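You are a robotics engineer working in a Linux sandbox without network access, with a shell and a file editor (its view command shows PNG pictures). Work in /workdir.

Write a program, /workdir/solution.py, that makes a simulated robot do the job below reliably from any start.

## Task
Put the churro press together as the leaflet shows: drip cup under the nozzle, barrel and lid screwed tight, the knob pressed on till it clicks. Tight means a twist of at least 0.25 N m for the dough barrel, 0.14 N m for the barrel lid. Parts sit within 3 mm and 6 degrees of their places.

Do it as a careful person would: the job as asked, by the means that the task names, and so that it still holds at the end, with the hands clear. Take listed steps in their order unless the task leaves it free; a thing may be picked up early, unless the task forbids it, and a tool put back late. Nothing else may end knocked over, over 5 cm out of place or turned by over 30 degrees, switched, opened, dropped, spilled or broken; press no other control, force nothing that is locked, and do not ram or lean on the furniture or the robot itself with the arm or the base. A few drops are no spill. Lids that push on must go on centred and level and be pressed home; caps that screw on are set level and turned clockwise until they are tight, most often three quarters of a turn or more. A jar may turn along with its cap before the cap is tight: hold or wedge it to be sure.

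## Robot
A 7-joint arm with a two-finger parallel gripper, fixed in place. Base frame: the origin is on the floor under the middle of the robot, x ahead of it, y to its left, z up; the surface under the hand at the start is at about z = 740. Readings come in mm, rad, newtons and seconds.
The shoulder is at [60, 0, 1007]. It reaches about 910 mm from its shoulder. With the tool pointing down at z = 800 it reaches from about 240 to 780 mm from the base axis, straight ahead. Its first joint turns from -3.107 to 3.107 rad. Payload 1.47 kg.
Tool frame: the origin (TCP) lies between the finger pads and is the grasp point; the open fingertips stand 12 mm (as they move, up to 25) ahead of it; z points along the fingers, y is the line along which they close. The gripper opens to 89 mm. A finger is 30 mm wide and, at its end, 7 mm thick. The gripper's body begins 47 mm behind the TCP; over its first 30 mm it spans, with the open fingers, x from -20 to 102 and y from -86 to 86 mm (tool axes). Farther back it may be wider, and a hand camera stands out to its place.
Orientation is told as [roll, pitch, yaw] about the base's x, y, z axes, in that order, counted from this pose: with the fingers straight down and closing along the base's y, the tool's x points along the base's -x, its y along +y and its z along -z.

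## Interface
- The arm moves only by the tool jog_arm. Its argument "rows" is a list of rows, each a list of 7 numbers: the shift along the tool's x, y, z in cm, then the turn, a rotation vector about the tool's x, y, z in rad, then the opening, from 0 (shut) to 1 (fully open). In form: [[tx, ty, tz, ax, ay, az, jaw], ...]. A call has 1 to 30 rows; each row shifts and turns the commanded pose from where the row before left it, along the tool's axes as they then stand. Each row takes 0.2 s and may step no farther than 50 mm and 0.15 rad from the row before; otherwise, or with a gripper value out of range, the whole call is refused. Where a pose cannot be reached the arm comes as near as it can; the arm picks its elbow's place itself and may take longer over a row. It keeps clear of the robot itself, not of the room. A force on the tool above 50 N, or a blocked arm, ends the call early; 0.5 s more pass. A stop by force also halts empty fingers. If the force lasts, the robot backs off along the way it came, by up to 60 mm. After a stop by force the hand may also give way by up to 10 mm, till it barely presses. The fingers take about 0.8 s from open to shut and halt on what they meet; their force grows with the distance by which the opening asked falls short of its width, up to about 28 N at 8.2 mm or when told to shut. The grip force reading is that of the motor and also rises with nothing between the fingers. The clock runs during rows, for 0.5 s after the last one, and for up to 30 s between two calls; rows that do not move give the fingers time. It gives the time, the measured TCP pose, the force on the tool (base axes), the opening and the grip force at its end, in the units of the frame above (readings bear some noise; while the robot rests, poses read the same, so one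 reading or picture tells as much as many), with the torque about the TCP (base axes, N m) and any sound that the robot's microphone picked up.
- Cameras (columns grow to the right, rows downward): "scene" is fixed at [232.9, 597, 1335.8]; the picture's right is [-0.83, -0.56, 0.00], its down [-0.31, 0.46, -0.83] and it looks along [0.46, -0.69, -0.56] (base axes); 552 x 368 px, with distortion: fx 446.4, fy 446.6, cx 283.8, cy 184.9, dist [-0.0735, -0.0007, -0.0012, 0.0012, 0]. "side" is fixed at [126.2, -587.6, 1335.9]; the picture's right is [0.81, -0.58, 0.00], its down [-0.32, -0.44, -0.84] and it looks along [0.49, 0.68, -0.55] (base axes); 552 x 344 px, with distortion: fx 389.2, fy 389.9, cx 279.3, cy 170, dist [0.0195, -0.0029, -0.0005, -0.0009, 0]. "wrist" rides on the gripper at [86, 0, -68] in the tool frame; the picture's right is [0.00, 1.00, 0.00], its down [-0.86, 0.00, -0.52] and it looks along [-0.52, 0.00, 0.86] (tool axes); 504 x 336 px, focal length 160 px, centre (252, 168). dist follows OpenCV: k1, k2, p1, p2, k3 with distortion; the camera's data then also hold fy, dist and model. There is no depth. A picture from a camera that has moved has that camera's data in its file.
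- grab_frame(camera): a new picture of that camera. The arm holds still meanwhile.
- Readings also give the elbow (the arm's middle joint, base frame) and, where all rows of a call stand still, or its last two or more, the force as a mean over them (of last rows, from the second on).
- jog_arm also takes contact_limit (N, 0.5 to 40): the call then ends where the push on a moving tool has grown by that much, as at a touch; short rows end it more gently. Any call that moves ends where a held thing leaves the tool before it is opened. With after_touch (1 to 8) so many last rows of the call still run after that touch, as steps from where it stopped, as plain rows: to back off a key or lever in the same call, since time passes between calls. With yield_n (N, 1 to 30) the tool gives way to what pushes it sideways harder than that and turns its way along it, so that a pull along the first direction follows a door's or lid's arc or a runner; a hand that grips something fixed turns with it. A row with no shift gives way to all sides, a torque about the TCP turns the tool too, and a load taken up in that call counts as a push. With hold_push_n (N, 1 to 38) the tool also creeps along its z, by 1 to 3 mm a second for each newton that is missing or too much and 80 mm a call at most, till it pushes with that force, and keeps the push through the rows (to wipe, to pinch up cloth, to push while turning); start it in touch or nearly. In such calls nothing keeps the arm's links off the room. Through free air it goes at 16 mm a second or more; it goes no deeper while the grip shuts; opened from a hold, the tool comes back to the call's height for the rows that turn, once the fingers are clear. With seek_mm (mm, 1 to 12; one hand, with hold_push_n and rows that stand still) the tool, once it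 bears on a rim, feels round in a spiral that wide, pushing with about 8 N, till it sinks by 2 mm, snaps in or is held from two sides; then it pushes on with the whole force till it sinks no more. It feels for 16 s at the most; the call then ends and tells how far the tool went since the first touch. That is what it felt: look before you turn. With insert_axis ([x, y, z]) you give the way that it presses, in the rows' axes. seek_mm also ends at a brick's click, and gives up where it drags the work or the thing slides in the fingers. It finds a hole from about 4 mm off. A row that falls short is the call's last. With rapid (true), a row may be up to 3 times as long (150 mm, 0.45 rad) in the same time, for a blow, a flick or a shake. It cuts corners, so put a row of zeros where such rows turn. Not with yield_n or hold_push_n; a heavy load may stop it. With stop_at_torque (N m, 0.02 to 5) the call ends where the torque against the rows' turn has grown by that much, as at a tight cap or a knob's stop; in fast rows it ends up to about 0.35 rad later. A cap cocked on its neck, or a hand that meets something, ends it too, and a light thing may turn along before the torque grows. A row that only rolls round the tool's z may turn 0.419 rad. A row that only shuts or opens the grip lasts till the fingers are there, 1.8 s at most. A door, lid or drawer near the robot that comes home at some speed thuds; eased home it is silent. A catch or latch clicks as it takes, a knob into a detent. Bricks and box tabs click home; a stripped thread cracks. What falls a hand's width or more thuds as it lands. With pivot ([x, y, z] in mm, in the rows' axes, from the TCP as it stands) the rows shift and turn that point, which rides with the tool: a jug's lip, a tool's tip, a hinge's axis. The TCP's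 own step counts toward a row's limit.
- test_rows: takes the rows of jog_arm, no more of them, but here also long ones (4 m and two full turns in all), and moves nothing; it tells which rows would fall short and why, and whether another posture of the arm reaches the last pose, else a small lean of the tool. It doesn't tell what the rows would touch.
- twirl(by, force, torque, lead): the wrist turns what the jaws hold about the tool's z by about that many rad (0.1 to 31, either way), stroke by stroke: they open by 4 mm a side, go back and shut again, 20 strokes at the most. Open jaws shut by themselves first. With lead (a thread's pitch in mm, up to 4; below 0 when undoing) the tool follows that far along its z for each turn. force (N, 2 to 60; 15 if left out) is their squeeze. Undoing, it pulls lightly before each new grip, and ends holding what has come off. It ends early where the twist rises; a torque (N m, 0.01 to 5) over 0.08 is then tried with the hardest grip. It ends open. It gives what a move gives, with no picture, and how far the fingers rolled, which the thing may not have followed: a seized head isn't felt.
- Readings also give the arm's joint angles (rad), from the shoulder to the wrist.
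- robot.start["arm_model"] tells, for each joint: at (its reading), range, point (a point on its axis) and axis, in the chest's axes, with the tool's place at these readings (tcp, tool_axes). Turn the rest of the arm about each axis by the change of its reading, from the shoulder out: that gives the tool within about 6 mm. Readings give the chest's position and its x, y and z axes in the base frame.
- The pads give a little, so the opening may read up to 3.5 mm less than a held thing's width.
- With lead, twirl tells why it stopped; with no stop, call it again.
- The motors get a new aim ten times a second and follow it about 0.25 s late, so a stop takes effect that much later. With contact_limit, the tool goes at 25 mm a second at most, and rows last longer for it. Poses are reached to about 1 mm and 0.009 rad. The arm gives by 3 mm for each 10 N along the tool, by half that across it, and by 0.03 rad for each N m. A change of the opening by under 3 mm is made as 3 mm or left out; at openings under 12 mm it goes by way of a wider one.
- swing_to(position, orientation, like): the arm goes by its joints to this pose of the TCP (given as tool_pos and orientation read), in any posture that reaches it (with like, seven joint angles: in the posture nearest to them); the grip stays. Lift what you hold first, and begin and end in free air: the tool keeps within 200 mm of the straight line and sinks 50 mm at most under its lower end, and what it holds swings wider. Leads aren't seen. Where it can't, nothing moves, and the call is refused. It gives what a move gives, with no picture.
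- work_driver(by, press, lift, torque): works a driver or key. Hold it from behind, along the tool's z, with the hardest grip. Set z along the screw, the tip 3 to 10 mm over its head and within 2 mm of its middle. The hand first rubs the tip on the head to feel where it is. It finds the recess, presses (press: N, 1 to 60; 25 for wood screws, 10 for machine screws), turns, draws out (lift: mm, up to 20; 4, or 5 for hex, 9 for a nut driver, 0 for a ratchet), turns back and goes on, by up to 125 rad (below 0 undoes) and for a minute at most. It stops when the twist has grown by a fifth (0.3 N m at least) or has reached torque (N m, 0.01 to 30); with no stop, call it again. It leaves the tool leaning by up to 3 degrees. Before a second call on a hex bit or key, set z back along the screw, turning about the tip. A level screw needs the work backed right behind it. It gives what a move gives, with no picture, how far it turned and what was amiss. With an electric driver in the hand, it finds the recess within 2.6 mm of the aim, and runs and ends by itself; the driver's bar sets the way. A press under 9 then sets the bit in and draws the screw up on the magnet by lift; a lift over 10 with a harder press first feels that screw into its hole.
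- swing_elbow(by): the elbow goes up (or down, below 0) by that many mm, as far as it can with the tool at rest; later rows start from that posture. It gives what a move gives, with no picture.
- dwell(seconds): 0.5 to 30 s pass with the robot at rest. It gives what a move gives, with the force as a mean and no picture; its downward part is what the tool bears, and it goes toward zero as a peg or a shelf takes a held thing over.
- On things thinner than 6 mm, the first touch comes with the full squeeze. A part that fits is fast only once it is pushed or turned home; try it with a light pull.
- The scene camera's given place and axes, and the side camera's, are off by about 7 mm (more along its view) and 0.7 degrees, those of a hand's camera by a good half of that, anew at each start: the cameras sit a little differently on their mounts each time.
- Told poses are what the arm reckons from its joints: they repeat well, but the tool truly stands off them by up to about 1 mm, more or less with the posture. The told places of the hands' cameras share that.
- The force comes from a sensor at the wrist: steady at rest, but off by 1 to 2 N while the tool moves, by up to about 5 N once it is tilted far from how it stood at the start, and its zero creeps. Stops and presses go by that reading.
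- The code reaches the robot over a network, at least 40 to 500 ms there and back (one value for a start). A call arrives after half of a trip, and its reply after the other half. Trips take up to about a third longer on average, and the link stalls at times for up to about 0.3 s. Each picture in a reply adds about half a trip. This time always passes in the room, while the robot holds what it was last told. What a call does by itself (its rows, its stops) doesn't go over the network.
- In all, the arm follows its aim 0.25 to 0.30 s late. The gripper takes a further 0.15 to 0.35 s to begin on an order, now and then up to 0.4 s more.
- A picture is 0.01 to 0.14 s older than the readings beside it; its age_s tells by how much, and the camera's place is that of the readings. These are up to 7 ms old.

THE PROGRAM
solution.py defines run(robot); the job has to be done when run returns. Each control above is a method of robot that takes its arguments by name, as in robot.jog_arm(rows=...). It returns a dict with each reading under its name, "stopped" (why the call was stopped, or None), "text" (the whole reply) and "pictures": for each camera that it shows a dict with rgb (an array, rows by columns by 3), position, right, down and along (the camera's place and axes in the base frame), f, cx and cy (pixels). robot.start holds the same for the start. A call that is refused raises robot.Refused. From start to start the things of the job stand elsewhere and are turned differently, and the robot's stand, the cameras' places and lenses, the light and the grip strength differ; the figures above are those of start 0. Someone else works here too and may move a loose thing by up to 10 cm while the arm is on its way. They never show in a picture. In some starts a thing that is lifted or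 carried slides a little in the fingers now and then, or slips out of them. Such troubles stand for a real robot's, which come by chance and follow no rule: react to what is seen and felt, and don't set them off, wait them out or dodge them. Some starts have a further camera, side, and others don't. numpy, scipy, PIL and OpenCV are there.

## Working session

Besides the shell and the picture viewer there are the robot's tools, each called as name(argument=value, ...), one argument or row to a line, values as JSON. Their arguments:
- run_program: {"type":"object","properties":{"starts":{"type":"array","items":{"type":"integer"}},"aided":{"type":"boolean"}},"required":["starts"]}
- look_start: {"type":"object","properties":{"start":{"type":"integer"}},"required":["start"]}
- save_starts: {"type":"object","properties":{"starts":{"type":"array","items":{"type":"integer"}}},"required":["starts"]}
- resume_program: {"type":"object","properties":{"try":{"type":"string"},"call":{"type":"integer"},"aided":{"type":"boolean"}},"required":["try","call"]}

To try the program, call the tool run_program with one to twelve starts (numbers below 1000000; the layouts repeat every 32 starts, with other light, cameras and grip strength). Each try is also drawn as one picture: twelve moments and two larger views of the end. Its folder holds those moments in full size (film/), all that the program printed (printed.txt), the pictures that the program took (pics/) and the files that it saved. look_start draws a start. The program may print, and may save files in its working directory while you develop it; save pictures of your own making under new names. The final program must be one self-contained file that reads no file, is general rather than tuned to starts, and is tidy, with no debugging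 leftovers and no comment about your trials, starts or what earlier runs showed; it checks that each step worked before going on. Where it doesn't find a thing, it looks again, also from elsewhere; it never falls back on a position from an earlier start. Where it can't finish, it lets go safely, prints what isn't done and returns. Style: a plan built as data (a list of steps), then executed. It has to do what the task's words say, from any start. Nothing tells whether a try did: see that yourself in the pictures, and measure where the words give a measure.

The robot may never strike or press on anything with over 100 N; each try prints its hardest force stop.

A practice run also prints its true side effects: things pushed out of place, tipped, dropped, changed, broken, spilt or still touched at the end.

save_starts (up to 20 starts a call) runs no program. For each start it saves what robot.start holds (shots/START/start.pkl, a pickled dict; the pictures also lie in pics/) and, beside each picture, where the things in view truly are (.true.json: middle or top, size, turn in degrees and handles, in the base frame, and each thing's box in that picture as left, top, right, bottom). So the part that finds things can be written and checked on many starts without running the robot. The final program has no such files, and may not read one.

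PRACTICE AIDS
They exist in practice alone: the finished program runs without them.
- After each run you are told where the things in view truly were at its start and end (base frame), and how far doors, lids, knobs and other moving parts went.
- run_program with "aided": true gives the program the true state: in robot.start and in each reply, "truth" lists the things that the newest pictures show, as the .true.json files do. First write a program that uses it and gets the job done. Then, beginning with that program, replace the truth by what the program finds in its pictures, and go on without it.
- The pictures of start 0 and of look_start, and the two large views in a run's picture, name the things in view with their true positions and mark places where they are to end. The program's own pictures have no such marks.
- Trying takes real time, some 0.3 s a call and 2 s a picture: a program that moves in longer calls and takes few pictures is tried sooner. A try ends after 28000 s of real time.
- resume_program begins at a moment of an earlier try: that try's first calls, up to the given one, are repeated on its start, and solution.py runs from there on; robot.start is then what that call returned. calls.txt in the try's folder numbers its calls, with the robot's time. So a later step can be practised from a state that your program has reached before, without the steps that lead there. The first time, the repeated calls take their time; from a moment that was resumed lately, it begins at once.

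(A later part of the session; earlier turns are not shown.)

```bash
cd /workdir; sed -n 1,470p dev/src/5_job.py
```

```text
# ------------------------------------------------------------------ what is where

@dataclass(frozen=True)
class Part:
    """A part of the press."""
    name: str
    shape: Shape
    width: float            # where it is gripped
    hold: float             # height of the fingertips over its underside
    waist: float            # height over its underside at which it is gripped when it has fallen over
    home: float             # height of its underside over the table, in the finished press
    entry: float            # the same, where it begins to meet what it goes into or over
    guide: str = "stand"    # the thing that it is lined up with
    play: float = 2.0       # how far short of its place it may be let go
    squeeze: float = 0.0    # the opening asked for when gripping
    torque: float = 0.0     # N m, for a part that is screwed on
    fitted: Shape = None    # how it looks in the press, if some of it is hidden there


WORK_AREA = ((380, -560), (860, 560))
MOUNT_DOUBT = np.diag([2, 2, 2, 1, 1, 0.5])


def around(point, radius):
    return point[:2] - radius, point[:2] + radius


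def top_of(things):
    return max(thing.skin()[:, 2].max() for thing in things)


class Scene:
    """What is known of the things on the table, and how the hand gets about among them to look."""

    def __init__(self, robot, parts):
        self.arm, self.sight = Arm(robot), Sight()
        self.stand = Thing("stand", STAND)
        self.things = {part.name: Thing(part.name, part.shape) for part in parts} | {"stand": self.stand}
        self.trays, self.leaflet = [], None
        self.background = []    # the first views of the table, with the loose things painted out
        self.doubted = set()    # the things that may have fallen and were not yet seen from close by
        self.barred = []        # the places where such a thing seemed to be, but wasn't
        self.measured = False   # whether the stand was measured from close by since it last moved
        self.mounted = []       # the things that were seen in their places on the stand
        self.placed = None      # the thing that was put there last, till it is seen in its place
        self.held = None        # the thing in the fingers...
        self.grip = None        # ...and its pose in the tool frame
        self.misread = None     # by how much the pictures show it too high

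    def known(self):
        return [thing for thing in self.things.values() if thing.pose is not None]

    def obstacles(self):
        return self.known() + self.trays + [self.leaflet] * bool(self.leaflet)

    def press(self):
        """The stand and all that is on it."""
        return [self.stand, *self.mounted] + [self.placed] * bool(self.placed)

    def loose(self):
        return [thing for thing in self.things.values() if thing not in (self.held, *self.press())]

    def floor(self, places):
        """The height of the table at some places, or of the tray's floor or the stand's plate that lies there."""
        heights = np.full(np.shape(places)[:-1], TABLE)
        for base, height in [(tray, TRAY_FLOOR) for tray in self.trays] + [(self.stand, STAND.solids[0].top)]:
            (low, high), spot = base.shape.solids[0].spans[:, :2], base.pose.local(places)[..., :2]
            heights = np.where(((spot > low) & (spot < high)).all(-1), TABLE + height, heights)
        return heights

    def gap_under(self, thing):
        """How far a thing hovers over all that could bear it; below 0 if it is sunk into something."""
        skin = thing.skin()
        gaps = [other.distance(skin).min() for other in self.obstacles() if other.name != thing.name]
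        sunk = (skin[:, 2] - self.floor(skin)).min()
        return min(*gaps, sunk if sunk > -3 else np.quantile(skin[:, 2] - self.floor(skin), 0.1))

    # ---- keeping clear

    def outline(self, opening):
        """Points all over the hand, in the tool frame."""
        return np.vstack([solid.skin() for solid in (*HAND_BODY, *fingers(opening))])

    def clearance(self, stances, opening, ignore=()):
        """For each stance, how near the arm, the hand and what it holds come to anything else."""
        points = self.outline(opening)
        if self.held:
            points = np.vstack([points, self.grip(self.held.shape.skin())])
        cloud = np.stack([np.vstack([stance.frame(points), stance.arm_line()]) for stance in stances])
        gaps = np.full(cloud.shape[:2], 100.0)
        margin = np.where(np.arange(cloud.shape[1]) < len(points), 0, ARM_RADIUS)
        for thing in self.obstacles():
            if thing is not self.held and thing not in ignore:
                skin, reach = thing.skin(), 40 + margin[:, None]
                near = ((cloud > skin.min(0) - reach) & (cloud < skin.max(0) + reach)).all(-1)
                gaps[near] = np.minimum(gaps[near], thing.distance(cloud[near]))
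        return (gaps - margin).min(1).clip(max=40)

    def first_clear(self, stances, opening):
        """The first of some stances that can be reached and leaves good room."""
        for stance in stances:
            if stance.reachable() and self.clearance([stance], opening)[0] > 12:
                return stance
        raise Setback("there is no room for the hand")

    def roomiest(self, options, opening, ignore=(), facing=0.0):
        """Of lists of stances, a reachable one that leaves most room, leaning little and facing outward if it can."""
        rated = []
        for stances in options:
            if all(stance.reachable() for stance in stances):
                room, first = self.clearance(stances, opening, ignore).min(), stances[0]
                awkward = 3 * abs(first.facing - azimuth(first.p) - facing) + 30 * abs(first.lean)
                rated.append((min(room, 22) - awkward - 50 * (room < 1), room, stances))
        _, room, stances = max(rated, key=lambda entry: entry[0], default=(0, 0, None))
        if room < 1:
            raise Setback("there is no room for the hand")
        return stances

    def routes(self, start, goal):
        """Ways from one stance to another, as lists of corners, the simplest first."""
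        safe = TABLE
        if not self.held and length((goal.p - start.p)[:2]) > 70:
            # Things may have been moved, so the empty hand keeps above all of them.
            safe = max(TABLE + PLUNGER.height, *(top_of([thing]) for thing in self.known()), TABLE) + 40
        if min(start.p[2], goal.p[2]) > safe - 5:
            yield [goal]
        lowest = max(start.p[2], goal.p[2], safe)
        for out, back, height, inward in product((0, 70), (0, 70), np.arange(lowest, max(lowest + 1, 1150), 25), (0, 80)):
            ends = [self.away_from_press(start, out), self.away_from_press(goal, back)]
            over = [end.moved((height - end.p[2]) * UP).drawn_in() for end in ends]
            middle = over[0].toward(over[1], 0.5)
            yield [ends[0], over[0], *[middle.moved(-inward * heading(azimuth(middle.p)))] * bool(inward),
                   over[1], *ends[1:] * bool(back), goal]

    def away_from_press(self, stance, by):
        outward = (stance.p - self.stand.pose.p) * (1, 1, 0) if by else UP
        return stance.moved(by * outward / max(length(outward), 1))

    def travel(self, goal, opening=None):
        """Goes to a stance by the lowest way that keeps clear of everything."""
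        start = self.arm.stance
        widest = max(self.arm.opening, opening or 0)
        ends = self.clearance([start, goal], widest)
        if ends[1] < 0:
            raise Setback("there is no room for the hand")
        wanted = min(18, *ends) - 2
        room, route = -np.inf, None
        for corners in self.routes(start, goal):
            path = [stance for a, b in zip([start] + corners, corners) for stance in a.path(b, 14)]
            if min(stance.slack() for stance in path) > min(4, start.slack() - 1):
                gap = self.clearance(path, widest).min()
                if gap > room + 1 or gap >= wanted:
                    room, route = gap, corners
                if gap >= wanted:
                    break
        if room < min(wanted, 4):
            raise Setback("there is no clear way")
        for corner in route:
            if corner is goal and opening:
                self.arm.jaw = opening
            if corner is goal or len(self.arm.stance.path(corner, 3)) > 1:
                self.arm.move(corner, 30.0 if self.held else 45.0)

    def rise(self, by):
        self.arm.move(self.arm.stance.moved(by * UP).drawn_in(), 12.0)

    # ---- looking

    def look(self):
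        view = self.arm.look()
        if self.held:
            self.held.pose = view.tool @ self.grip
        return view

    def overview(self, x=570.0):
        """Three pictures that cover the table."""
        views = []
        for y in sorted((-190.0, 0.0, 190.0), reverse=self.arm.tool.p[1] > 0):
            self.travel(self.first_clear([Stance(np.array([x, y, z]), 0.0, 0.34) for z in (985, 1050)], WIDE), WIDE)
            view = self.look()
            view.earlier = next((first for first in self.background if length(first.told.p - view.told.p) < 6), None)
            views.append(view)
        return views

    def find(self, things, views=None):
        """Searches the whole table for things, looking again from elsewhere while any is missing.

        They are expected upright in the given views, and anyhow in new ones.
        """
        for x in (570.0, 480.0, 620.0):
            fallen, views = not views, views or self.overview(x)
            self.trays = [Thing("tray", TRAY, pose) for pose in self.sight.guesses(views, TRAY, TABLE, WORK_AREA, 2)]
            for thing in things:
                thing.pose = None
            self.doubted |= set(things if fallen else ())
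            things = [thing for thing in things
                      if not self.sight.search(views, thing, self.known(), WORK_AREA, fallen, self.barred)]
            if not things:
                return
            views = None
        self.barred = []

    def examine(self, thing):
        """Looks at a loose thing from three sides to tell how it lies; forgets its place if it isn't there."""
        middle, top, views = thing.middle, top_of([thing]), []
        lowest = 55 + length((thing.skin() - middle)[:, :2]).max()
        for side in (-1.3, 0, 1.3):
            facings = azimuth(middle) + side + np.array([0, -0.6, 0.6])
            stances = [Stance(np.r_[middle[:2], top + lowest + lift] - back * heading(facing), facing).drawn_in()
                       for lift, back, facing in product((0, 60, 140, 220), (25, -25), facings)]
            self.travel(self.first_clear(stances, WIDE), WIDE)
            views.append(self.look())
        self.doubted.discard(thing)
        if not self.sight.study(views, thing, self.known(), self.gap_under):
            thing.pose, self.barred = None, self.barred + [middle]

    def refresh(self, view):
        """Checks on the loose things in a view; searches for those that are no longer where they were."""
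        lost = [thing for thing in self.loose() if thing.pose is not None
                and self.in_plain_view(view, thing) and not self.sight.confirm([view], thing, self.known())]
        if lost:
            self.find(lost)

    def in_plain_view(self, view, thing):
        points = thing.pose(thing.shape.solids[0].face())
        near = length(thing.pose.p - view.told.p) < 360
        return near and self.sight.visible(view, thing, points, self.known()).mean() > 0.7

    def ground(self, view, thing):
        """One picture tells height poorly, so a thing seen at about the height of its support is set right on it."""
        bottom = thing.skin()[:, 2].min()
        gap = min((self.floor(thing.middle) - bottom, TABLE + thing.shape.rest - bottom), key=abs)
        if abs(gap) < 3:
            thing.pose = Frame(thing.pose.p + gap * UP, thing.pose.R)
            self.sight.fit([view], {thing: ON_LEVEL}, self.known())

    def track_press(self, views, close=False):
        """Checks that the stand is where it was, as one body with its parts; only close views refine its pose."""
        before, solids = self.stand.pose, STAND.solids
        for thing in self.mounted:
            seat = before.inverse() @ thing.pose
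            solids += tuple(Mapped(solid, seat.R, seat.p) for solid in thing.shape.solids)
        body = Thing("press", replace(STAND, solids=solids, shiny=True), before)
        others = [thing for thing in self.known() if thing not in (self.stand, *self.mounted)]
        if not (self.sight.confirm(views, body, others) or self.sight.search(views, body, others, around(before.p, 130))):
            if self.sight.support(views, body, others) > 0.2 and self.measured:
                return
            self.measured = False
            raise Setback("the stand is not where it was")
        moved = length((body.pose.p - before.p)[:2]) > 9 or abs(wrap(body.pose.yaw - before.yaw)) > 0.07
        if moved or close:
            self.shift_press(Frame.upright((*body.pose.p[:2], TABLE), body.pose.yaw))
        if moved:
            self.measured = False
            raise Setback("the stand has moved")

    def shift_press(self, pose):
        change = pose @ self.stand.pose.inverse()
        for thing in self.press():
            thing.pose = change @ thing.pose


# ------------------------------------------------------------------ picking up and putting down

LEANS = (0.0, 0.12, 0.24, 0.36, 0.5)


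class Handling(Scene):
    """Takes things in the fingers and lets go of them."""

    def grasps(self, part, leans):
        """The ways to take an upright part from above: for each, the stances at the grasp and over it."""
        thing = self.things[part.name]
        facings = azimuth(thing.pose.p) + np.arange(-2.2, 2.21, 0.2)
        if part.shape.period:
            facings = thing.pose.yaw + PI * np.arange(-2, 3)
        elif part.shape is RING and abs(thing.pose.p[2] - TABLE - RING.rest) < 4:
            # It lies on two blocks that run across its tray; the fingertips pass outside them.
            tray = min(self.trays, key=lambda tray: length(tray.pose.p - thing.pose.p))
            facings = tray.pose.yaw + PI / 2 + PI * np.arange(-2, 2)
        for facing, lean in product(facings, leans):
            tips = thing.pose.p + (part.hold + 15 * np.sin(abs(lean))) * UP
            grasp = Stance.putting((0, 0, fingertip(part.squeeze or part.width)), tips, facing, lean)
            yield [grasp, grasp.moved((part.shape.height - part.hold + 14) * UP)]

    def take(self, part, grasps):
        """Goes to a part and grips it by the best of the ways that grasps() gives, unless it isn't seen there."""
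        thing, opening = self.things[part.name], part.width + 22
        for _ in range(3):
            grasp, hover = self.roomiest(grasps(), opening, [thing])
            if self.arm.tool.p[2] > 900 or length(self.arm.tool.p - hover.p) > 60:
                above = replace(hover, lean=min(abs(hover.lean), 0.3))
                self.travel(self.first_clear([above.moved(max(0, height - hover.p[2]) * UP).drawn_in()
                                              for height in (945, 1050, 1120)], opening), opening)
                self.refresh(self.look())
                if thing.pose is None or thing in self.doubted:
                    return
                grasp, hover = self.roomiest(grasps(), opening, [thing])
            self.travel(hover, opening)
            before, view = thing.pose, self.look()
            if not self.sight.confirm([view], thing, self.known()):
                self.rise(70)
            elif length(thing.pose.p - before.p) < 6:
                self.ground(view, thing)
                change = thing.pose @ before.inverse()
                return self.clasp(part, Stance(change(grasp.p), grasp.facing + change.yaw, grasp.lean))
        self.doubted.add(thing)

    def clasp(self, part, grasp):
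        """Goes down round a part, grips it and lifts it a little."""
        thing = self.things[part.name]
        self.arm.settle(grasp.moved((self.arm.tool.p[2] - grasp.p[2]) * UP))
        if self.arm.feel((grasp.p[2] - self.arm.tool.p[2]) * UP, 4.0, 5.0) and self.arm.tool.p[2] > grasp.p[2] + 3:
            raise Setback(f"the fingers met something over the {part.name}")
        self.arm.settle(grasp)
        self.arm.grip(part.squeeze)
        if not part.squeeze and not self.spans(part):
            raise Setback(f"the fingers did not close on the {part.name}")
        if not part.shape.period and thing.pose.tilt < 0.1:
            thing.pose = Frame.upright(thing.pose.p, grasp.facing)
        self.held, grip = thing, self.arm.tool.inverse() @ thing.pose
        self.grip = Frame(grip.p - grip(part.waist * UP) * (0, 1, 0), grip.R)
        self.misread = None
        self.rise(25)
        if not self.still_held(part):
            raise Setback(f"the {part.name} did not come up with the hand")

    def pick(self, part, leans=LEANS):
        """Takes a part upright in the fingers, wherever it is and however it lies."""
        thing = self.things[part.name]
        for _ in range(12):
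            if thing.pose is None:
                self.find([thing])
            if thing.pose is None:
                raise Setback(f"the {part.name} is not found")
            if thing in self.doubted:
                self.examine(thing)
            elif thing.pose.tilt > 0.12:
                self.turn_up(part)
            else:
                thing.pose = Frame.upright(thing.middle - part.shape.height / 2 * UP, thing.pose.yaw)
                self.take(part, lambda: self.grasps(part, leans))
                if self.held:
                    return
        raise Setback(f"the {part.name} can't be taken upright")

    def spans(self, part):
        """Whether the shut fingers stand as far apart as the part is wide."""
        return -5 < self.arm.opening - part.width < 3

    def still_held(self, part):
        """Whether the fingers have the part: by a picture, or else by their opening unless they squash it."""
        return self.measure_grip(self.look()) or not part.squeeze and self.spans(part)

    def measure_grip(self, view):
        """Finds how the held thing lies between the pads, where it may have slid down or swung; False if it isn't seen."""
        x, y, z = view.tool.R.T
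        pads = view.tool((0, 0, fingertip(self.arm.opening) - 5))
        nothing = np.zeros(3)
        swing = np.r_[np.cross(y, self.held.pose.p - pads) / 100, y]
        steady = np.array([np.r_[3 * np.cross(UP, y), nothing], np.r_[0.3 * y, nothing], np.zeros(6),
                           np.r_[nothing, 0.1 * x], 3 * swing, np.r_[nothing, 0.3 * z]])
        sliding = steady + np.diag([0, 0, 2, 0, 0, 0])
        seen = replace(self.held)
        if seen.shape.faint:
            sliding[0] = 0
        if seen.shape is RING:
            narrowing = np.diag([1, (self.arm.opening - 1.5) / (2 * RING.solids[0].radius), 1])
            seen.shape = replace(RING, solids=(Mapped(RING.solids[0], narrowing),))
        others = [thing for thing in self.known() if thing is not self.held]
        shifts = [-slid * UP for slid in (0, 3, 6, 10, 14)] + [ahead * np.cross(UP, y) for ahead in (-5, 5)]
        if not self.sight.confirm([view], seen, others, sliding, shifts):
            return False
        # One picture tells a change of height better than the height itself, which is known from the pick.
        higher = seen.pose.p[2] - self.held.pose.p[2]
        if self.misread is None:
            self.misread = higher if higher > -1.8 and not seen.shape.faint else 0.0
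        slid = self.misread - higher if self.misread - higher > (2.0 if seen.shape.faint else 1.1) else 0.0
        seen.pose = Frame(seen.pose.p - (higher + slid) * UP, seen.pose.R)
        self.sight.fit([view], {seen: steady}, others)
        self.held.pose, self.grip = seen.pose, view.tool.inverse() @ seen.pose
        return True

    def carrying(self, place, facing):
        """The stance that holds the thing upright with its underside at a place."""
        axis = self.grip.R[:, 2]
        return Stance.putting(self.grip.p, place, facing, np.arctan2(axis[0], -axis[2]))

    def underside(self):
        """Height over the table of the held thing."""
        return self.arm.tool(self.grip.p)[2] - TABLE

    def let_go(self, by=12.0):
        self.held.pose, self.held = self.arm.tool @ self.grip, None
        self.arm.grip(self.arm.opening + by)

    def put_down(self, lean):
        """Sets the held thing on a free spot of the table, with the hand at a lean."""
        skin = self.grip(self.held.shape.skin())
        spots = [np.array([x, y, TABLE]) for x in (470.0, 430.0) for y in np.arange(-300, 301, 100)]
        spots = [spot for spot in spots if min(thing.distance(spot) for thing in self.obstacles() if thing is not self.held) > 55]
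        options = []
        for spot, side in product(sorted(spots, key=lambda spot: length(spot - self.arm.tool.p))[:4], (0, -1.2, 1.2, -2, 2)):
            stance = Stance.putting(skin.mean(0), spot, azimuth(spot) + side, lean)
            stance = stance.moved((TABLE + 4 - stance.frame(skin)[:, 2].min()) * UP)
            options.append([stance, stance.moved(60 * UP)])
        low, high = self.roomiest(options, self.arm.opening + 16)
        self.rise(length(skin).max() - 20)
        self.travel(high.moved(max(0, self.arm.tool.p[2] - high.p[2]) * UP))
        self.arm.move(high, 20.0)
        self.measure_grip(self.look())
        bottom = self.held.skin()[:, 2].min()
        self.arm.move(self.arm.stance.moved((TABLE + 6 - bottom) * UP), 10.0)
        self.arm.feel(-10 * UP, 1.2, 3.0)
        thing = self.held
        self.doubted.add(thing)
        self.let_go(16)
        self.rise(top_of([thing]) - self.arm.tool.p[2] + 60)

    def righting(self, part):
        """The level axes about which the fallen part can be turned toward upright, and by how much at one go."""
        pose = self.things[part.name].pose
        hinge = np.cross(pose.R[:, 2], UP)
        if length(hinge) < 0.2 and pose.tilt > PI / 2:
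            return [heading(azimuth(pose.p) + angle) for angle in np.arange(0, PI, 0.4)], PI / 2
        if part.shape.period and abs(hinge @ pose.R[:, 0]) > 0.7 * length(hinge):
            # The fingers don't open as wide as the handle is long, so from its side it goes by way of its end.
            return [pose.R[:, 2]], PI / 2
        return [hinge], pose.tilt if pose.tilt < 2 else pose.tilt - PI / 2

    def tipping_grasps(self, part):
        """The ways to take a fallen part such that the hand stays off the table before and after turning it."""
        thing, hand = self.things[part.name], self.outline(part.width + 22)
        hinges, angle = self.righting(part)
        waist, skin = thing.pose(part.waist * UP), thing.skin()
        for depth in (12, 8, 4, 1):
            options = []
            for hinge, turns, lean in product(hinges, range(-2, 3), np.arange(-1.2, 1.21, 0.08)):
                facing = np.arctan2(hinge[1], hinge[0]) + PI / 2 + PI * turns
                grasp = Stance.putting((0, 0, fingertip(part.width) - depth), waist, facing, lean)
                after = replace(grasp, lean=lean + angle * (-1) ** turns)
                lowest = min(grasp.frame(hand)[:, 2].min() - self.floor(waist),
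                             after.frame(hand)[:, 2].min() - after.frame(grasp.frame.local(skin))[:, 2].min())
                if (lowest > 1 and abs(after.lean) < 1.4 and grasp.reachable()
                        and thing.distance(grasp.frame(hand)).min() > 4 and self.clearance([grasp], part.width + 22)[0] > 2):
                    options.append([grasp, grasp.moved((skin[:, 2].max() - waist[2] + depth + 22) * UP)])
            if options:
                return options
        return []

    def turn_up(self, part):
        """Turns a fallen part toward upright, by about a quarter turn at the most, and sets it down on the table."""
        self.take(part, lambda: self.tipping_grasps(part))
        if self.held:
            hinges, angle = self.righting(part)
            sense = np.sign(hinges[0] @ self.arm.tool.R[:, 1]) if len(hinges) == 1 else -np.sign(self.arm.stance.lean - 0.3)
            self.put_down(self.arm.stance.lean + sense * angle)


# ------------------------------------------------------------------ the steps of the work

COLLAR_TOP = TABLE + STAND.height
THREAD_PITCH, THREAD_DEPTH = 3.0, 6.0
STRAIGHT = 0.04     # the most that a part may be tilted on its way in
# The hand has to lean to get under the collar: the side of the camera, and the leans along the cup's way.
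CUP_STYLES = ((1, (0.3, 0.3, 0.3, 0.3)), (-1, (0.0, 0.15, -0.05, -0.27)), (-1, (0.0, 0.15, -0.05, -0.22)))
```

```bash
cd /workdir; sed -n 471,920p dev/src/5_job.py
```

```text
class Job(Handling):
    """The skills that the plan calls on. Each can be begun again after a setback."""

    def survey(self):
        """Finds everything, and on the way the true place of the camera on the hand."""
        self.arm.unwind(Stance(np.array([520.0, 0.0, 1020.0]), 0.0))
        views = self.overview()
        self.sight.find_mount(views)
        foot = self.sight.guesses(views, LEAFLET_FOOT, TABLE, ((650, -300), (950, 300)), 1)[0]
        self.leaflet = Thing("leaflet", LEAFLET, foot @ Frame(np.zeros(3), turn((0, LEAFLET_LEAN, 0))))
        self.find([self.stand, *sorted(self.loose(), key=lambda thing: -thing.shape.solids[0].skin().max())], views)
        if self.stand.pose is None:
            raise Setback("the stand is not found")
        self.sight.fit(views, {thing: RESTING for thing in self.known()}, mount=MOUNT_DOUBT)
        for view in views:
            self.sight.blot(view, [thing for thing in self.known() if thing is not self.stand])
        self.background = views

    def measure_stand(self):
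        """Measures the stand from three sides, which also places the camera more exactly."""
        if self.measured:
            return
        top, views = np.r_[self.stand.pose.p[:2], top_of(self.press())], []
        for facing in azimuth(top) + np.array([-1.5, 0, 1.5]):
            options = [[Stance(top + lift * UP + 25 * heading(facing), facing).drawn_in()] for lift in (52, 75, 100, 180)]
            self.travel(self.roomiest(options, self.arm.opening)[0])
            views.append(self.look())
            self.track_press(views[-1:], close=True)
        self.track_press(views, close=True)
        if len(self.press()) == 1:
            self.sight.fit(views, {self.stand: ON_LEVEL}, self.known(), mount=MOUNT_DOUBT)
        self.measured = True

    # ---- lining up and checking

    def seat(self, part, height=None):
        """The place on the press's axis, as the part's guide shows it, at a height over the table."""
        return np.r_[self.things[part.guide].pose.p[:2], TABLE + (part.home if height is None else height)]

    def look_at_work(self):
        """Takes a picture and checks on the press in it, and on the thing in the fingers."""
        view = self.look()
        if not self.measure_grip(view):
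            raise Setback(f"the {self.held.name} is not in the fingers as it should be")
        self.track_press([view])

    def present(self, part):
        """Fetches a part and lines it up just over its entry."""
        if self.held is None:
            tips = self.seat(part, part.entry + part.hold + 12)
            self.pick(part, [lean for lean in LEANS if Stance.putting(
                (0, 0, fingertip(part.width)), tips + 15 * lean * UP, azimuth(tips), lean).reachable()])
        facings = azimuth(self.stand.pose.p) + np.arange(-2, 2.1, 0.5)
        if part.shape.period:
            facings = self.stand.pose.yaw + PI / 2 + PI * np.arange(-2, 2)
        hover = self.roomiest([[self.carrying(self.seat(part, part.entry + 7), facing)] for facing in facings],
                              self.arm.opening, self.press())[0]
        aside = 18 * UP - 22 * heading(hover.facing) + 30 * heading(hover.facing + PI / 2) * bool(part.shape.period)
        self.travel(hover.moved(aside).drawn_in())
        self.look_at_work()
        if part.shape.faint:
            self.gauge(part, hover.facing)
        self.arm.move(self.carrying(self.seat(part, part.entry + 7), hover.facing), 10.0)
        self.line_up(part, part.entry + 3)

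    def gauge(self, part, facing):
        """Feels how far down the held part reaches, by touching the end of the rod beside its hole."""
        self.arm.move(self.carrying(self.seat(part, part.entry + 10) + 7 * heading(facing + PI / 2), facing), 8.0)
        if self.arm.feel(-16 * UP, 1.2, 2.5):
            pose = self.arm.tool @ self.grip
            line = pose(part.shape.height / 2 * UP) - (self.arm.tool @ self.arm.rigs[-1] @ self.sight.mount).p
            self.grip = self.arm.tool.inverse() @ Frame(pose.p + line / line[2] * (part.entry - self.underside()), pose.R)
        self.rise(7)

    def line_up(self, part, height):
        """Puts the held part upright on the press's axis, at a height."""
        self.measure_grip(self.look())
        facing = self.arm.stance.facing
        if part.shape.period:
            facing += wrap(self.stand.pose.yaw + PI / 2 - self.held.pose.yaw, PI)
        self.arm.settle(self.carrying(self.seat(part, height), facing), self.grip.p, 0.6)

    def lower(self, part, height):
        """Lowers the held part till it rests on something; True if it stands straight there at about the given height."""
        for level, pace in ((part.entry - 6, 1.2), (height + 5, 4.0), (height - 3, 1.2)):
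            level = max(level, height - 3)
            if self.underside() > level + 0.5 and self.arm.feel((level - self.underside()) * UP, pace):
                break
        if part.torque and self.underside() < height + 2.5:
            self.arm.press(6)
        if part.torque or self.underside() > height + part.play:
            self.measure_grip(self.look())
        return self.underside() < height + part.play and self.held.pose.tilt < STRAIGHT * part.play / 2

    def insert(self, part, height):
        """Lowers the held part to a height, feeling for the way in where it catches."""
        for spiral in (3, 5, 7, 7):
            if self.lower(part, height):
                return
            if self.held.pose.tilt < STRAIGHT:
                self.arm.press(8, seek_mm=spiral)
                if self.lower(part, height):
                    return
            self.rise(7)
            self.line_up(part, self.underside())
        raise Setback(f"the {part.name} does not go in")

    def release(self, part, by):
        """Leaves the held part on the press."""
        self.placed = self.held
        self.let_go(by)
        self.placed.shape = part.fitted or part.shape

    def rise_clear(self):
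        """Goes up till the fingertips are over the press."""
        self.rise(max(5, top_of(self.press()) + 8 - self.arm.tool((0, 0, fingertip(self.arm.opening)))[2]))

    def overlook(self, part, side):
        """A view of a part's place in the press: from above, or for the cup from in front or behind."""
        top = np.r_[self.stand.pose.p[:2], top_of(self.press()) + 42]
        spots, facings = ((-35, 0), (-35, 30)), azimuth(top) + side + np.arange(-1, 1.1, 0.5)
        if part.shape is CUP:
            spots, facings = ((78 - 20 * abs(side), -45 + 25 * abs(side)), (40, 0)), self.stand.pose.yaw + PI * np.arange(-2, 3)
        options = [[Stance(top + lift * UP + ahead * heading(facing), facing).drawn_in()]
                   for facing, (ahead, lift) in product(facings, spots)]
        self.travel(self.roomiest(options, WIDE, facing=side)[0], WIDE)
        view = self.look()
        self.track_press([view], close=part.shape is not CUP and not side)
        return view

    def inspect(self, part):
        """Looks for a part on the press, from further sides unless it is seen in its place; True if it is there."""
        thing, views = self.things[part.name], []
        yaw = thing.pose.yaw if thing.pose and not part.shape.period else self.stand.pose.yaw + PI / 2
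        freedom, shifts = np.diag([2, 2, 3, 3, 3, 3]), [up * UP for up in np.arange(0, part.entry - part.home + 6, 6)]
        if part.shape is CUP:
            freedom, shifts = ON_LEVEL, [way * self.stand.pose.R[:, 0] for way in range(0, 70, 8)]
        thing.shape, self.placed = part.fitted or part.shape, thing
        for side in (0, 1.2, -1.2):
            thing.pose = Frame.upright(self.seat(part), yaw)
            views.append(self.overlook(part, side))
            thing.pose = Frame.upright(self.seat(part), yaw)
            seen = self.sight.confirm(views, thing, self.known(), freedom, shifts if side else shifts[:1])
            if seen and self.sits(part, part.home):
                thing.pose = Frame.upright(np.r_[thing.pose(part.shape.height * UP)[:2], TABLE + part.home], thing.pose.yaw)
                self.sight.fit(views, {thing: ON_LEVEL}, self.known())
                return True
        if not seen:
            thing.shape, thing.pose, self.placed = part.shape, None, None
        return False

    def sits(self, part, height):
        """Whether the part was last seen straight on the press's axis, at a height."""
        pose = self.things[part.name].pose
        miss = pose.p - self.seat(part, height)
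        askew = abs(wrap(pose.yaw - self.stand.pose.yaw - PI / 2, PI)) if part.shape.period else 0
        return length(miss[:2]) < 4 and -4.5 < miss[2] < 2.8 and max(pose.tilt, askew) < 0.08

    def check(self, part):
        if not self.inspect(part):
            raise Setback(f"the {part.name} is not in its place")
        self.mounted, self.placed = self.mounted + [self.placed], None

    def take_off(self, part):
        """Treats a part that sits amiss on the press as a loose one, to be picked up again."""
        self.things[part.name].shape, self.placed = part.shape, None

    def recover(self, part):
        """After a setback: gets the hand clear and finds out where the stand and the part are now."""
        thing = self.things[part.name] if part else None
        dropped = self.held and not self.still_held(part)
        if dropped:
            self.held = None
        if not self.held:
            self.arm.grip(self.arm.opening + 14)
        self.rise(30)
        if self.stand.pose is None:
            return
        near = dropped and length((thing.pose.p - self.stand.pose.p)[:2]) < 130
        if dropped:
            thing.pose = None
        self.measure_stand()
        if near or self.placed:
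            self.inspect(part)
        if self.held and not (self.measure_grip(self.look()) and self.carrying(self.seat(part), 0.0).lean ** 2 < 0.4):
            self.put_down(self.arm.stance.lean)

    # ---- the cup

    def cup_way(self, part, side, leans):
        """Stances to set the cup down on the plate, then to push it in; side 1 has the camera toward the collar."""
        stand = self.stand.pose
        facing = azimuth(stand.p) + wrap(stand.yaw + PI * (side > 0) - azimuth(stand.p))
        tips = stand((60, 0, part.home + part.hold + 15 * leans[0]))
        way = [Stance.putting((0, 0, fingertip(part.width)), tips, facing, leans[0])]
        for away, lean in zip((95, 58, 25.5), leans[1:]):
            way.append(Stance.putting((15 * side, 0, fingertip(20)), stand((away, 0, part.home + 12)), facing, lean))
        return way

    def cup_style(self, part):
        """The one of CUP_STYLES that leaves the hand most room; None if none will do."""
        cup, rated = self.things[part.name], []
        for style in CUP_STYLES:
            way = self.cup_way(part, *style)
            if all(stance.reachable() for stance in way):
                tight = min(*self.clearance(way[:1], part.width + 12, [cup]), *self.clearance(way[1:], 20, [cup]))
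                room = self.clearance(way, part.width + 12, [self.stand, cup]).min()
                if tight > 2.5 and room > 7:
                    rated.append((tight + min(room, 20), style))
        return max(rated, default=(0, None))[1]

    def workable(self, part):
        """Whether the arm gets at the top of the press and at the cup's way in."""
        top = self.stand.pose.p + 295 * UP
        return Stance(top, azimuth(top)).reachable() and self.cup_style(part) is not None

    def shortest_slide(self, part):
        """The least shift of the stand, clear of other things, after which it is workable."""
        stand, origin = self.stand, self.stand.pose
        obstacles = [thing for thing in self.obstacles() if thing is not stand]
        skin = origin(STAND.skin())
        gap = min(8, *(thing.distance(skin).min() for thing in obstacles)) - 1
        try:
            for way, angle in product(np.arange(15, 200, 5), (0, 0.4, -0.4, 0.8, -0.8, 1.3, -1.3)):
                shift = -way * heading(azimuth(origin.p) + angle)
                swept = skin + np.linspace(0, 1, 6)[:, None, None] * shift
                stand.pose = Frame(origin.p + shift * (1 - 6 / way), origin.R)
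                if min(thing.distance(swept).min() for thing in obstacles) >= gap and self.workable(part):
                    return shift
            raise Setback("there is no place for the stand within reach")
        finally:
            stand.pose = origin

    def make_room(self, part):
        """Slides the stand by its collar, as little as will do, if the arm can't do the work where it stands."""
        if self.workable(part):
            return
        if self.held:
            self.put_down(self.arm.stance.lean)
        shift, origin = self.shortest_slide(part), self.stand.pose
        grasps = [Stance(origin(88 * UP), origin.yaw + PI / 2 + PI * turns) for turns in range(-2, 2)]
        grasp, hover = self.roomiest([[grasp, grasp.moved(35 * UP)] for grasp in grasps], WIDE, [self.stand])
        self.travel(hover, WIDE)
        self.track_press([self.look()])
        self.measured = False
        if self.arm.feel(grasp.p - self.arm.tool.p, 4.0, 5.0):
            raise Setback("the fingers met something over the collar")
        self.arm.grip(0)
        if abs(self.arm.opening - 2 * STAND.solids[1].radius) > 3:
            raise Setback("the fingers did not close on the collar")
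        self.arm.move(self.arm.stance.moved(shift + 1.5 * UP), 3.0)
        self.arm.grip(WIDE)
        self.shift_press(Frame(origin.p + shift, origin.R))
        self.rise(45)
        self.measure_stand()
        if not self.workable(part):
            raise Setback("the stand is still out of reach")

    def set_on_plate(self, part, way):
        """Fetches the cup and sets it down in front of the rails."""
        self.take_off(part)
        if not self.held:
            self.pick(part, [way[0].lean])
        for height in (STAND.height + 10, part.home + 22):
            self.travel(self.carrying(self.stand.pose((74, 0, height)), way[0].facing))
            self.look_at_work()
        self.arm.move(self.carrying(self.stand.pose((60, 0, part.home + 5)), way[0].facing), 8.0)
        self.arm.feel(-5.5 * UP, 1.2)
        self.release(part, 12)
        self.arm.move(way[1], 8.0)

    def push_cup(self, way, beyond):
        """Pushes the cup along the rails with the fingertips, so far beyond the end of its way."""
        front = self.stand.pose.R[:, 0]
        self.arm.grip(20)
        self.travel(way[1])
        try:
            self.arm.move(way[2], 5.0)
            self.arm.move(way[2].toward(way[3], 0.7), 4.0)
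            self.arm.settle(way[3].moved(6 * front), (0, 0, fingertip(20)))
            self.arm.feel(way[3].frame((0, 0, fingertip(20))) - beyond * front - self.arm.tool((0, 0, fingertip(20))), 1.0, 3.0)
        finally:
            self.arm.move(way[2], 10.0)

    def slide_in(self, part):
        """Slides the cup under the collar; it can't be pulled back from there, so it is eased up to its place."""
        self.make_room(part)
        cup, way, beyond = self.things[part.name], self.cup_way(part, *self.cup_style(part)), 0.0
        if not (self.placed and abs(self.stand.pose.local(cup.pose.p)[1]) < 6):
            self.set_on_plate(part, way)
        for _ in range(3):
            self.push_cup(way, beyond)
            self.inspect(part)
            short = self.stand.pose.local(cup.pose.p)[0] if self.placed else 0
            if short < 1.6:
                break
            beyond += min(short - 0.3, 2.5)
        self.check(part)

    # ---- the parts on the press's axis

    def drop_in(self, part):
        """Lets a flat part go in the mouth of the collar, with the fingertips just over the rim."""
        if not self.placed:
            self.present(part)
            tips = self.arm.tool((0, 0, fingertip(self.arm.opening)))[2] - 15 * abs(self.arm.stance.lean)
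            self.arm.feel((COLLAR_TOP + 0.7 - tips) * UP, 1.2)
            self.release(part, part.width + 9 - self.arm.opening)
            self.rise(20)
        elif not self.sits(part, part.home):
            self.coax(part)
        self.check(part)

    def coax(self, part):
        """Nudges a flat part that hangs on the collar's rim into the mouth, then taps it down."""
        axis, off = self.seat(part, 0), (self.placed.pose.p - self.seat(part)) * (1, 1, 0)
        facing = azimuth(axis) + wrap(np.arctan2(off[1], off[0]) + PI / 2 - azimuth(axis), PI)
        over = Stance.putting((0, 0, fingertip(18)), axis + (STAND.height + 30) * UP, facing)
        self.arm.grip(18)
        if length(off) > 3:
            outward = off / length(off)
            self.travel(over.moved((length(off) + 50) * outward))
            self.arm.feel(-29 * UP, 2.0)
            self.arm.feel(-(length(off) + 9) * outward, 1.5)
            self.rise(29)
        for quarter in (0, -np.sign(facing - azimuth(axis)) * PI / 2):
            self.travel(replace(over, facing=facing + quarter))
            self.arm.feel((part.home + part.shape.height - STAND.height - 30) * UP, 2.0, 3.0)
            self.arm.move(replace(over, facing=facing + quarter), 10.0)

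    def lower_in(self, part):
        """Lowers a part all the way to its place and lets go."""
        if not (self.placed and self.sits(part, part.home)):
            self.take_off(part)
            self.present(part)
            self.insert(part, part.home)
            self.release(part, 18)
            self.rise_clear()
        self.check(part)

    def screw_on(self, part):
        """Sets a part level on its thread and turns it till it is tight."""
        if not (self.placed and any(self.sits(part, part.home + up) for up in np.linspace(0, THREAD_DEPTH, 3))):
            self.take_off(part)
            self.present(part)
            self.insert(part, part.home + THREAD_DEPTH)
            self.release(part, 12)
            tips = self.seat(part, self.placed.pose.p[2] - TABLE + max(part.hold, 8))
            level = Stance.putting((0, 0, fingertip(part.width)), tips, self.arm.stance.facing)
        else:
            tips = self.seat(part, self.placed.pose.p[2] - TABLE + max(part.hold, 8))
            level = Stance.putting((0, 0, fingertip(part.width)), tips, azimuth(tips))
            self.travel(level.moved(55 * UP).drawn_in(), part.width + 14)
        self.arm.move(level, 5.0)
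        self.arm.settle(level)
        tight = self.arm.tighten(part.torque, THREAD_PITCH)
        self.rise_clear()
        if not tight:
            raise Setback(f"the {part.name} did not come tight")
        self.check(part)

    def snap_on(self, part):
        """Sets the knob on the rod and presses it with the shut fingers till it clicks."""
        if not (self.placed and self.sits(part, part.home + 1)):
            self.take_off(part)
            self.present(part)
            self.arm.clicked = False
            self.insert(part, part.home + 2)
            self.release(part, 16)
            self.rise_clear()
        if not self.arm.clicked:
            top = self.seat(part, part.home + 2 + part.shape.height)
            stance = Stance.putting((0, 0, fingertip(0)), top + 6 * UP, azimuth(top))
            self.arm.grip(0)
            self.travel(stance)
            self.arm.settle(stance)
            if self.arm.feel(-13 * UP, 1.2) and self.arm.tool.p[2] < stance.p[2] - 2.5:
                self.arm.press_till_click(48)
            self.arm.move(stance.moved(6 * UP), 6.0)
        if not self.arm.clicked:
            raise Setback(f"the {part.name} did not click")
        self.check(part)

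    def withdraw(self):
        """Puts down what the hand still holds and takes it well away from the press."""
        if self.held:
            self.put_down(self.arm.stance.lean)
        self.travel(Stance(np.array([480.0, 0.0, 1060.0]), 0.0), WIDE)


# ------------------------------------------------------------------ the plan

@dataclass(frozen=True)
class Step:
    what: str
    skill: object
    part: Part = None


TRIES = 6
PLAN = [
    Step("find the parts", Job.survey),
    Step("measure the stand", Job.measure_stand),
    Step("slide the drip cup under the collar", Job.slide_in,
         Part("drip cup", CUP, width=56, hold=2.5, waist=11, home=14, entry=14, fitted=replace(CUP, shiny=True))),
    Step("put the star nozzle into the collar", Job.drop_in,
         Part("star nozzle", NOZZLE, width=49, hold=8, waist=15, home=60, entry=94)),
    Step("lay the sealing ring on the nozzle", Job.drop_in,
         Part("sealing ring", RING, width=49, hold=-0.7, waist=3, home=78, entry=94, squeeze=37.5, fitted=SUNK_RING)),
    Step("screw the dough barrel tight", Job.screw_on,
         Part("dough barrel", BARREL, width=49, hold=78, waist=55, home=84, entry=94, torque=0.35)),
    Step("put the plunger into the barrel", Job.lower_in,
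         Part("plunger", PLUNGER, width=10, hold=118, waist=62, home=84, entry=194, guide="dough barrel", play=9,
              fitted=ROD)),
    Step("screw the barrel lid tight", Job.screw_on,
         Part("barrel lid", LID, width=58, hold=2.5, waist=9.5, home=183.5, entry=250, guide="dough barrel", torque=0.2)),
    Step("put the cross handle on the rod", Job.lower_in,
         Part("cross handle", HANDLE, width=22, hold=2.5, waist=9, home=224, entry=250, guide="barrel lid", play=8)),
    Step("press the top knob on till it clicks", Job.snap_on,
         Part("top knob", KNOB, width=26, hold=3, waist=15, home=242, entry=250, guide="cross handle")),
]


def carry_out(job, step, troubles):
    """Does a step, sorting things out and beginning it again after a setback; True once it has worked."""
    for attempt in range(TRIES):
        try:
            if attempt:
                job.recover(step.part)
            step.skill(job, *[step.part] * bool(step.part))
            return True
        except troubles as trouble:
            print(f"While trying to {step.what}: {trouble}")
    return False


def run(robot):
    job, troubles = Job(robot, [step.part for step in PLAN if step.part]), (Setback, robot.Refused)
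    for number, step in enumerate(PLAN):
        if not carry_out(job, step, troubles):
            print("Not done: " + "; ".join(left.what for left in PLAN[number:]))
            break
    try:
        job.withdraw()
    except troubles as trouble:
        print(f"While taking the hand away: {trouble}")
```

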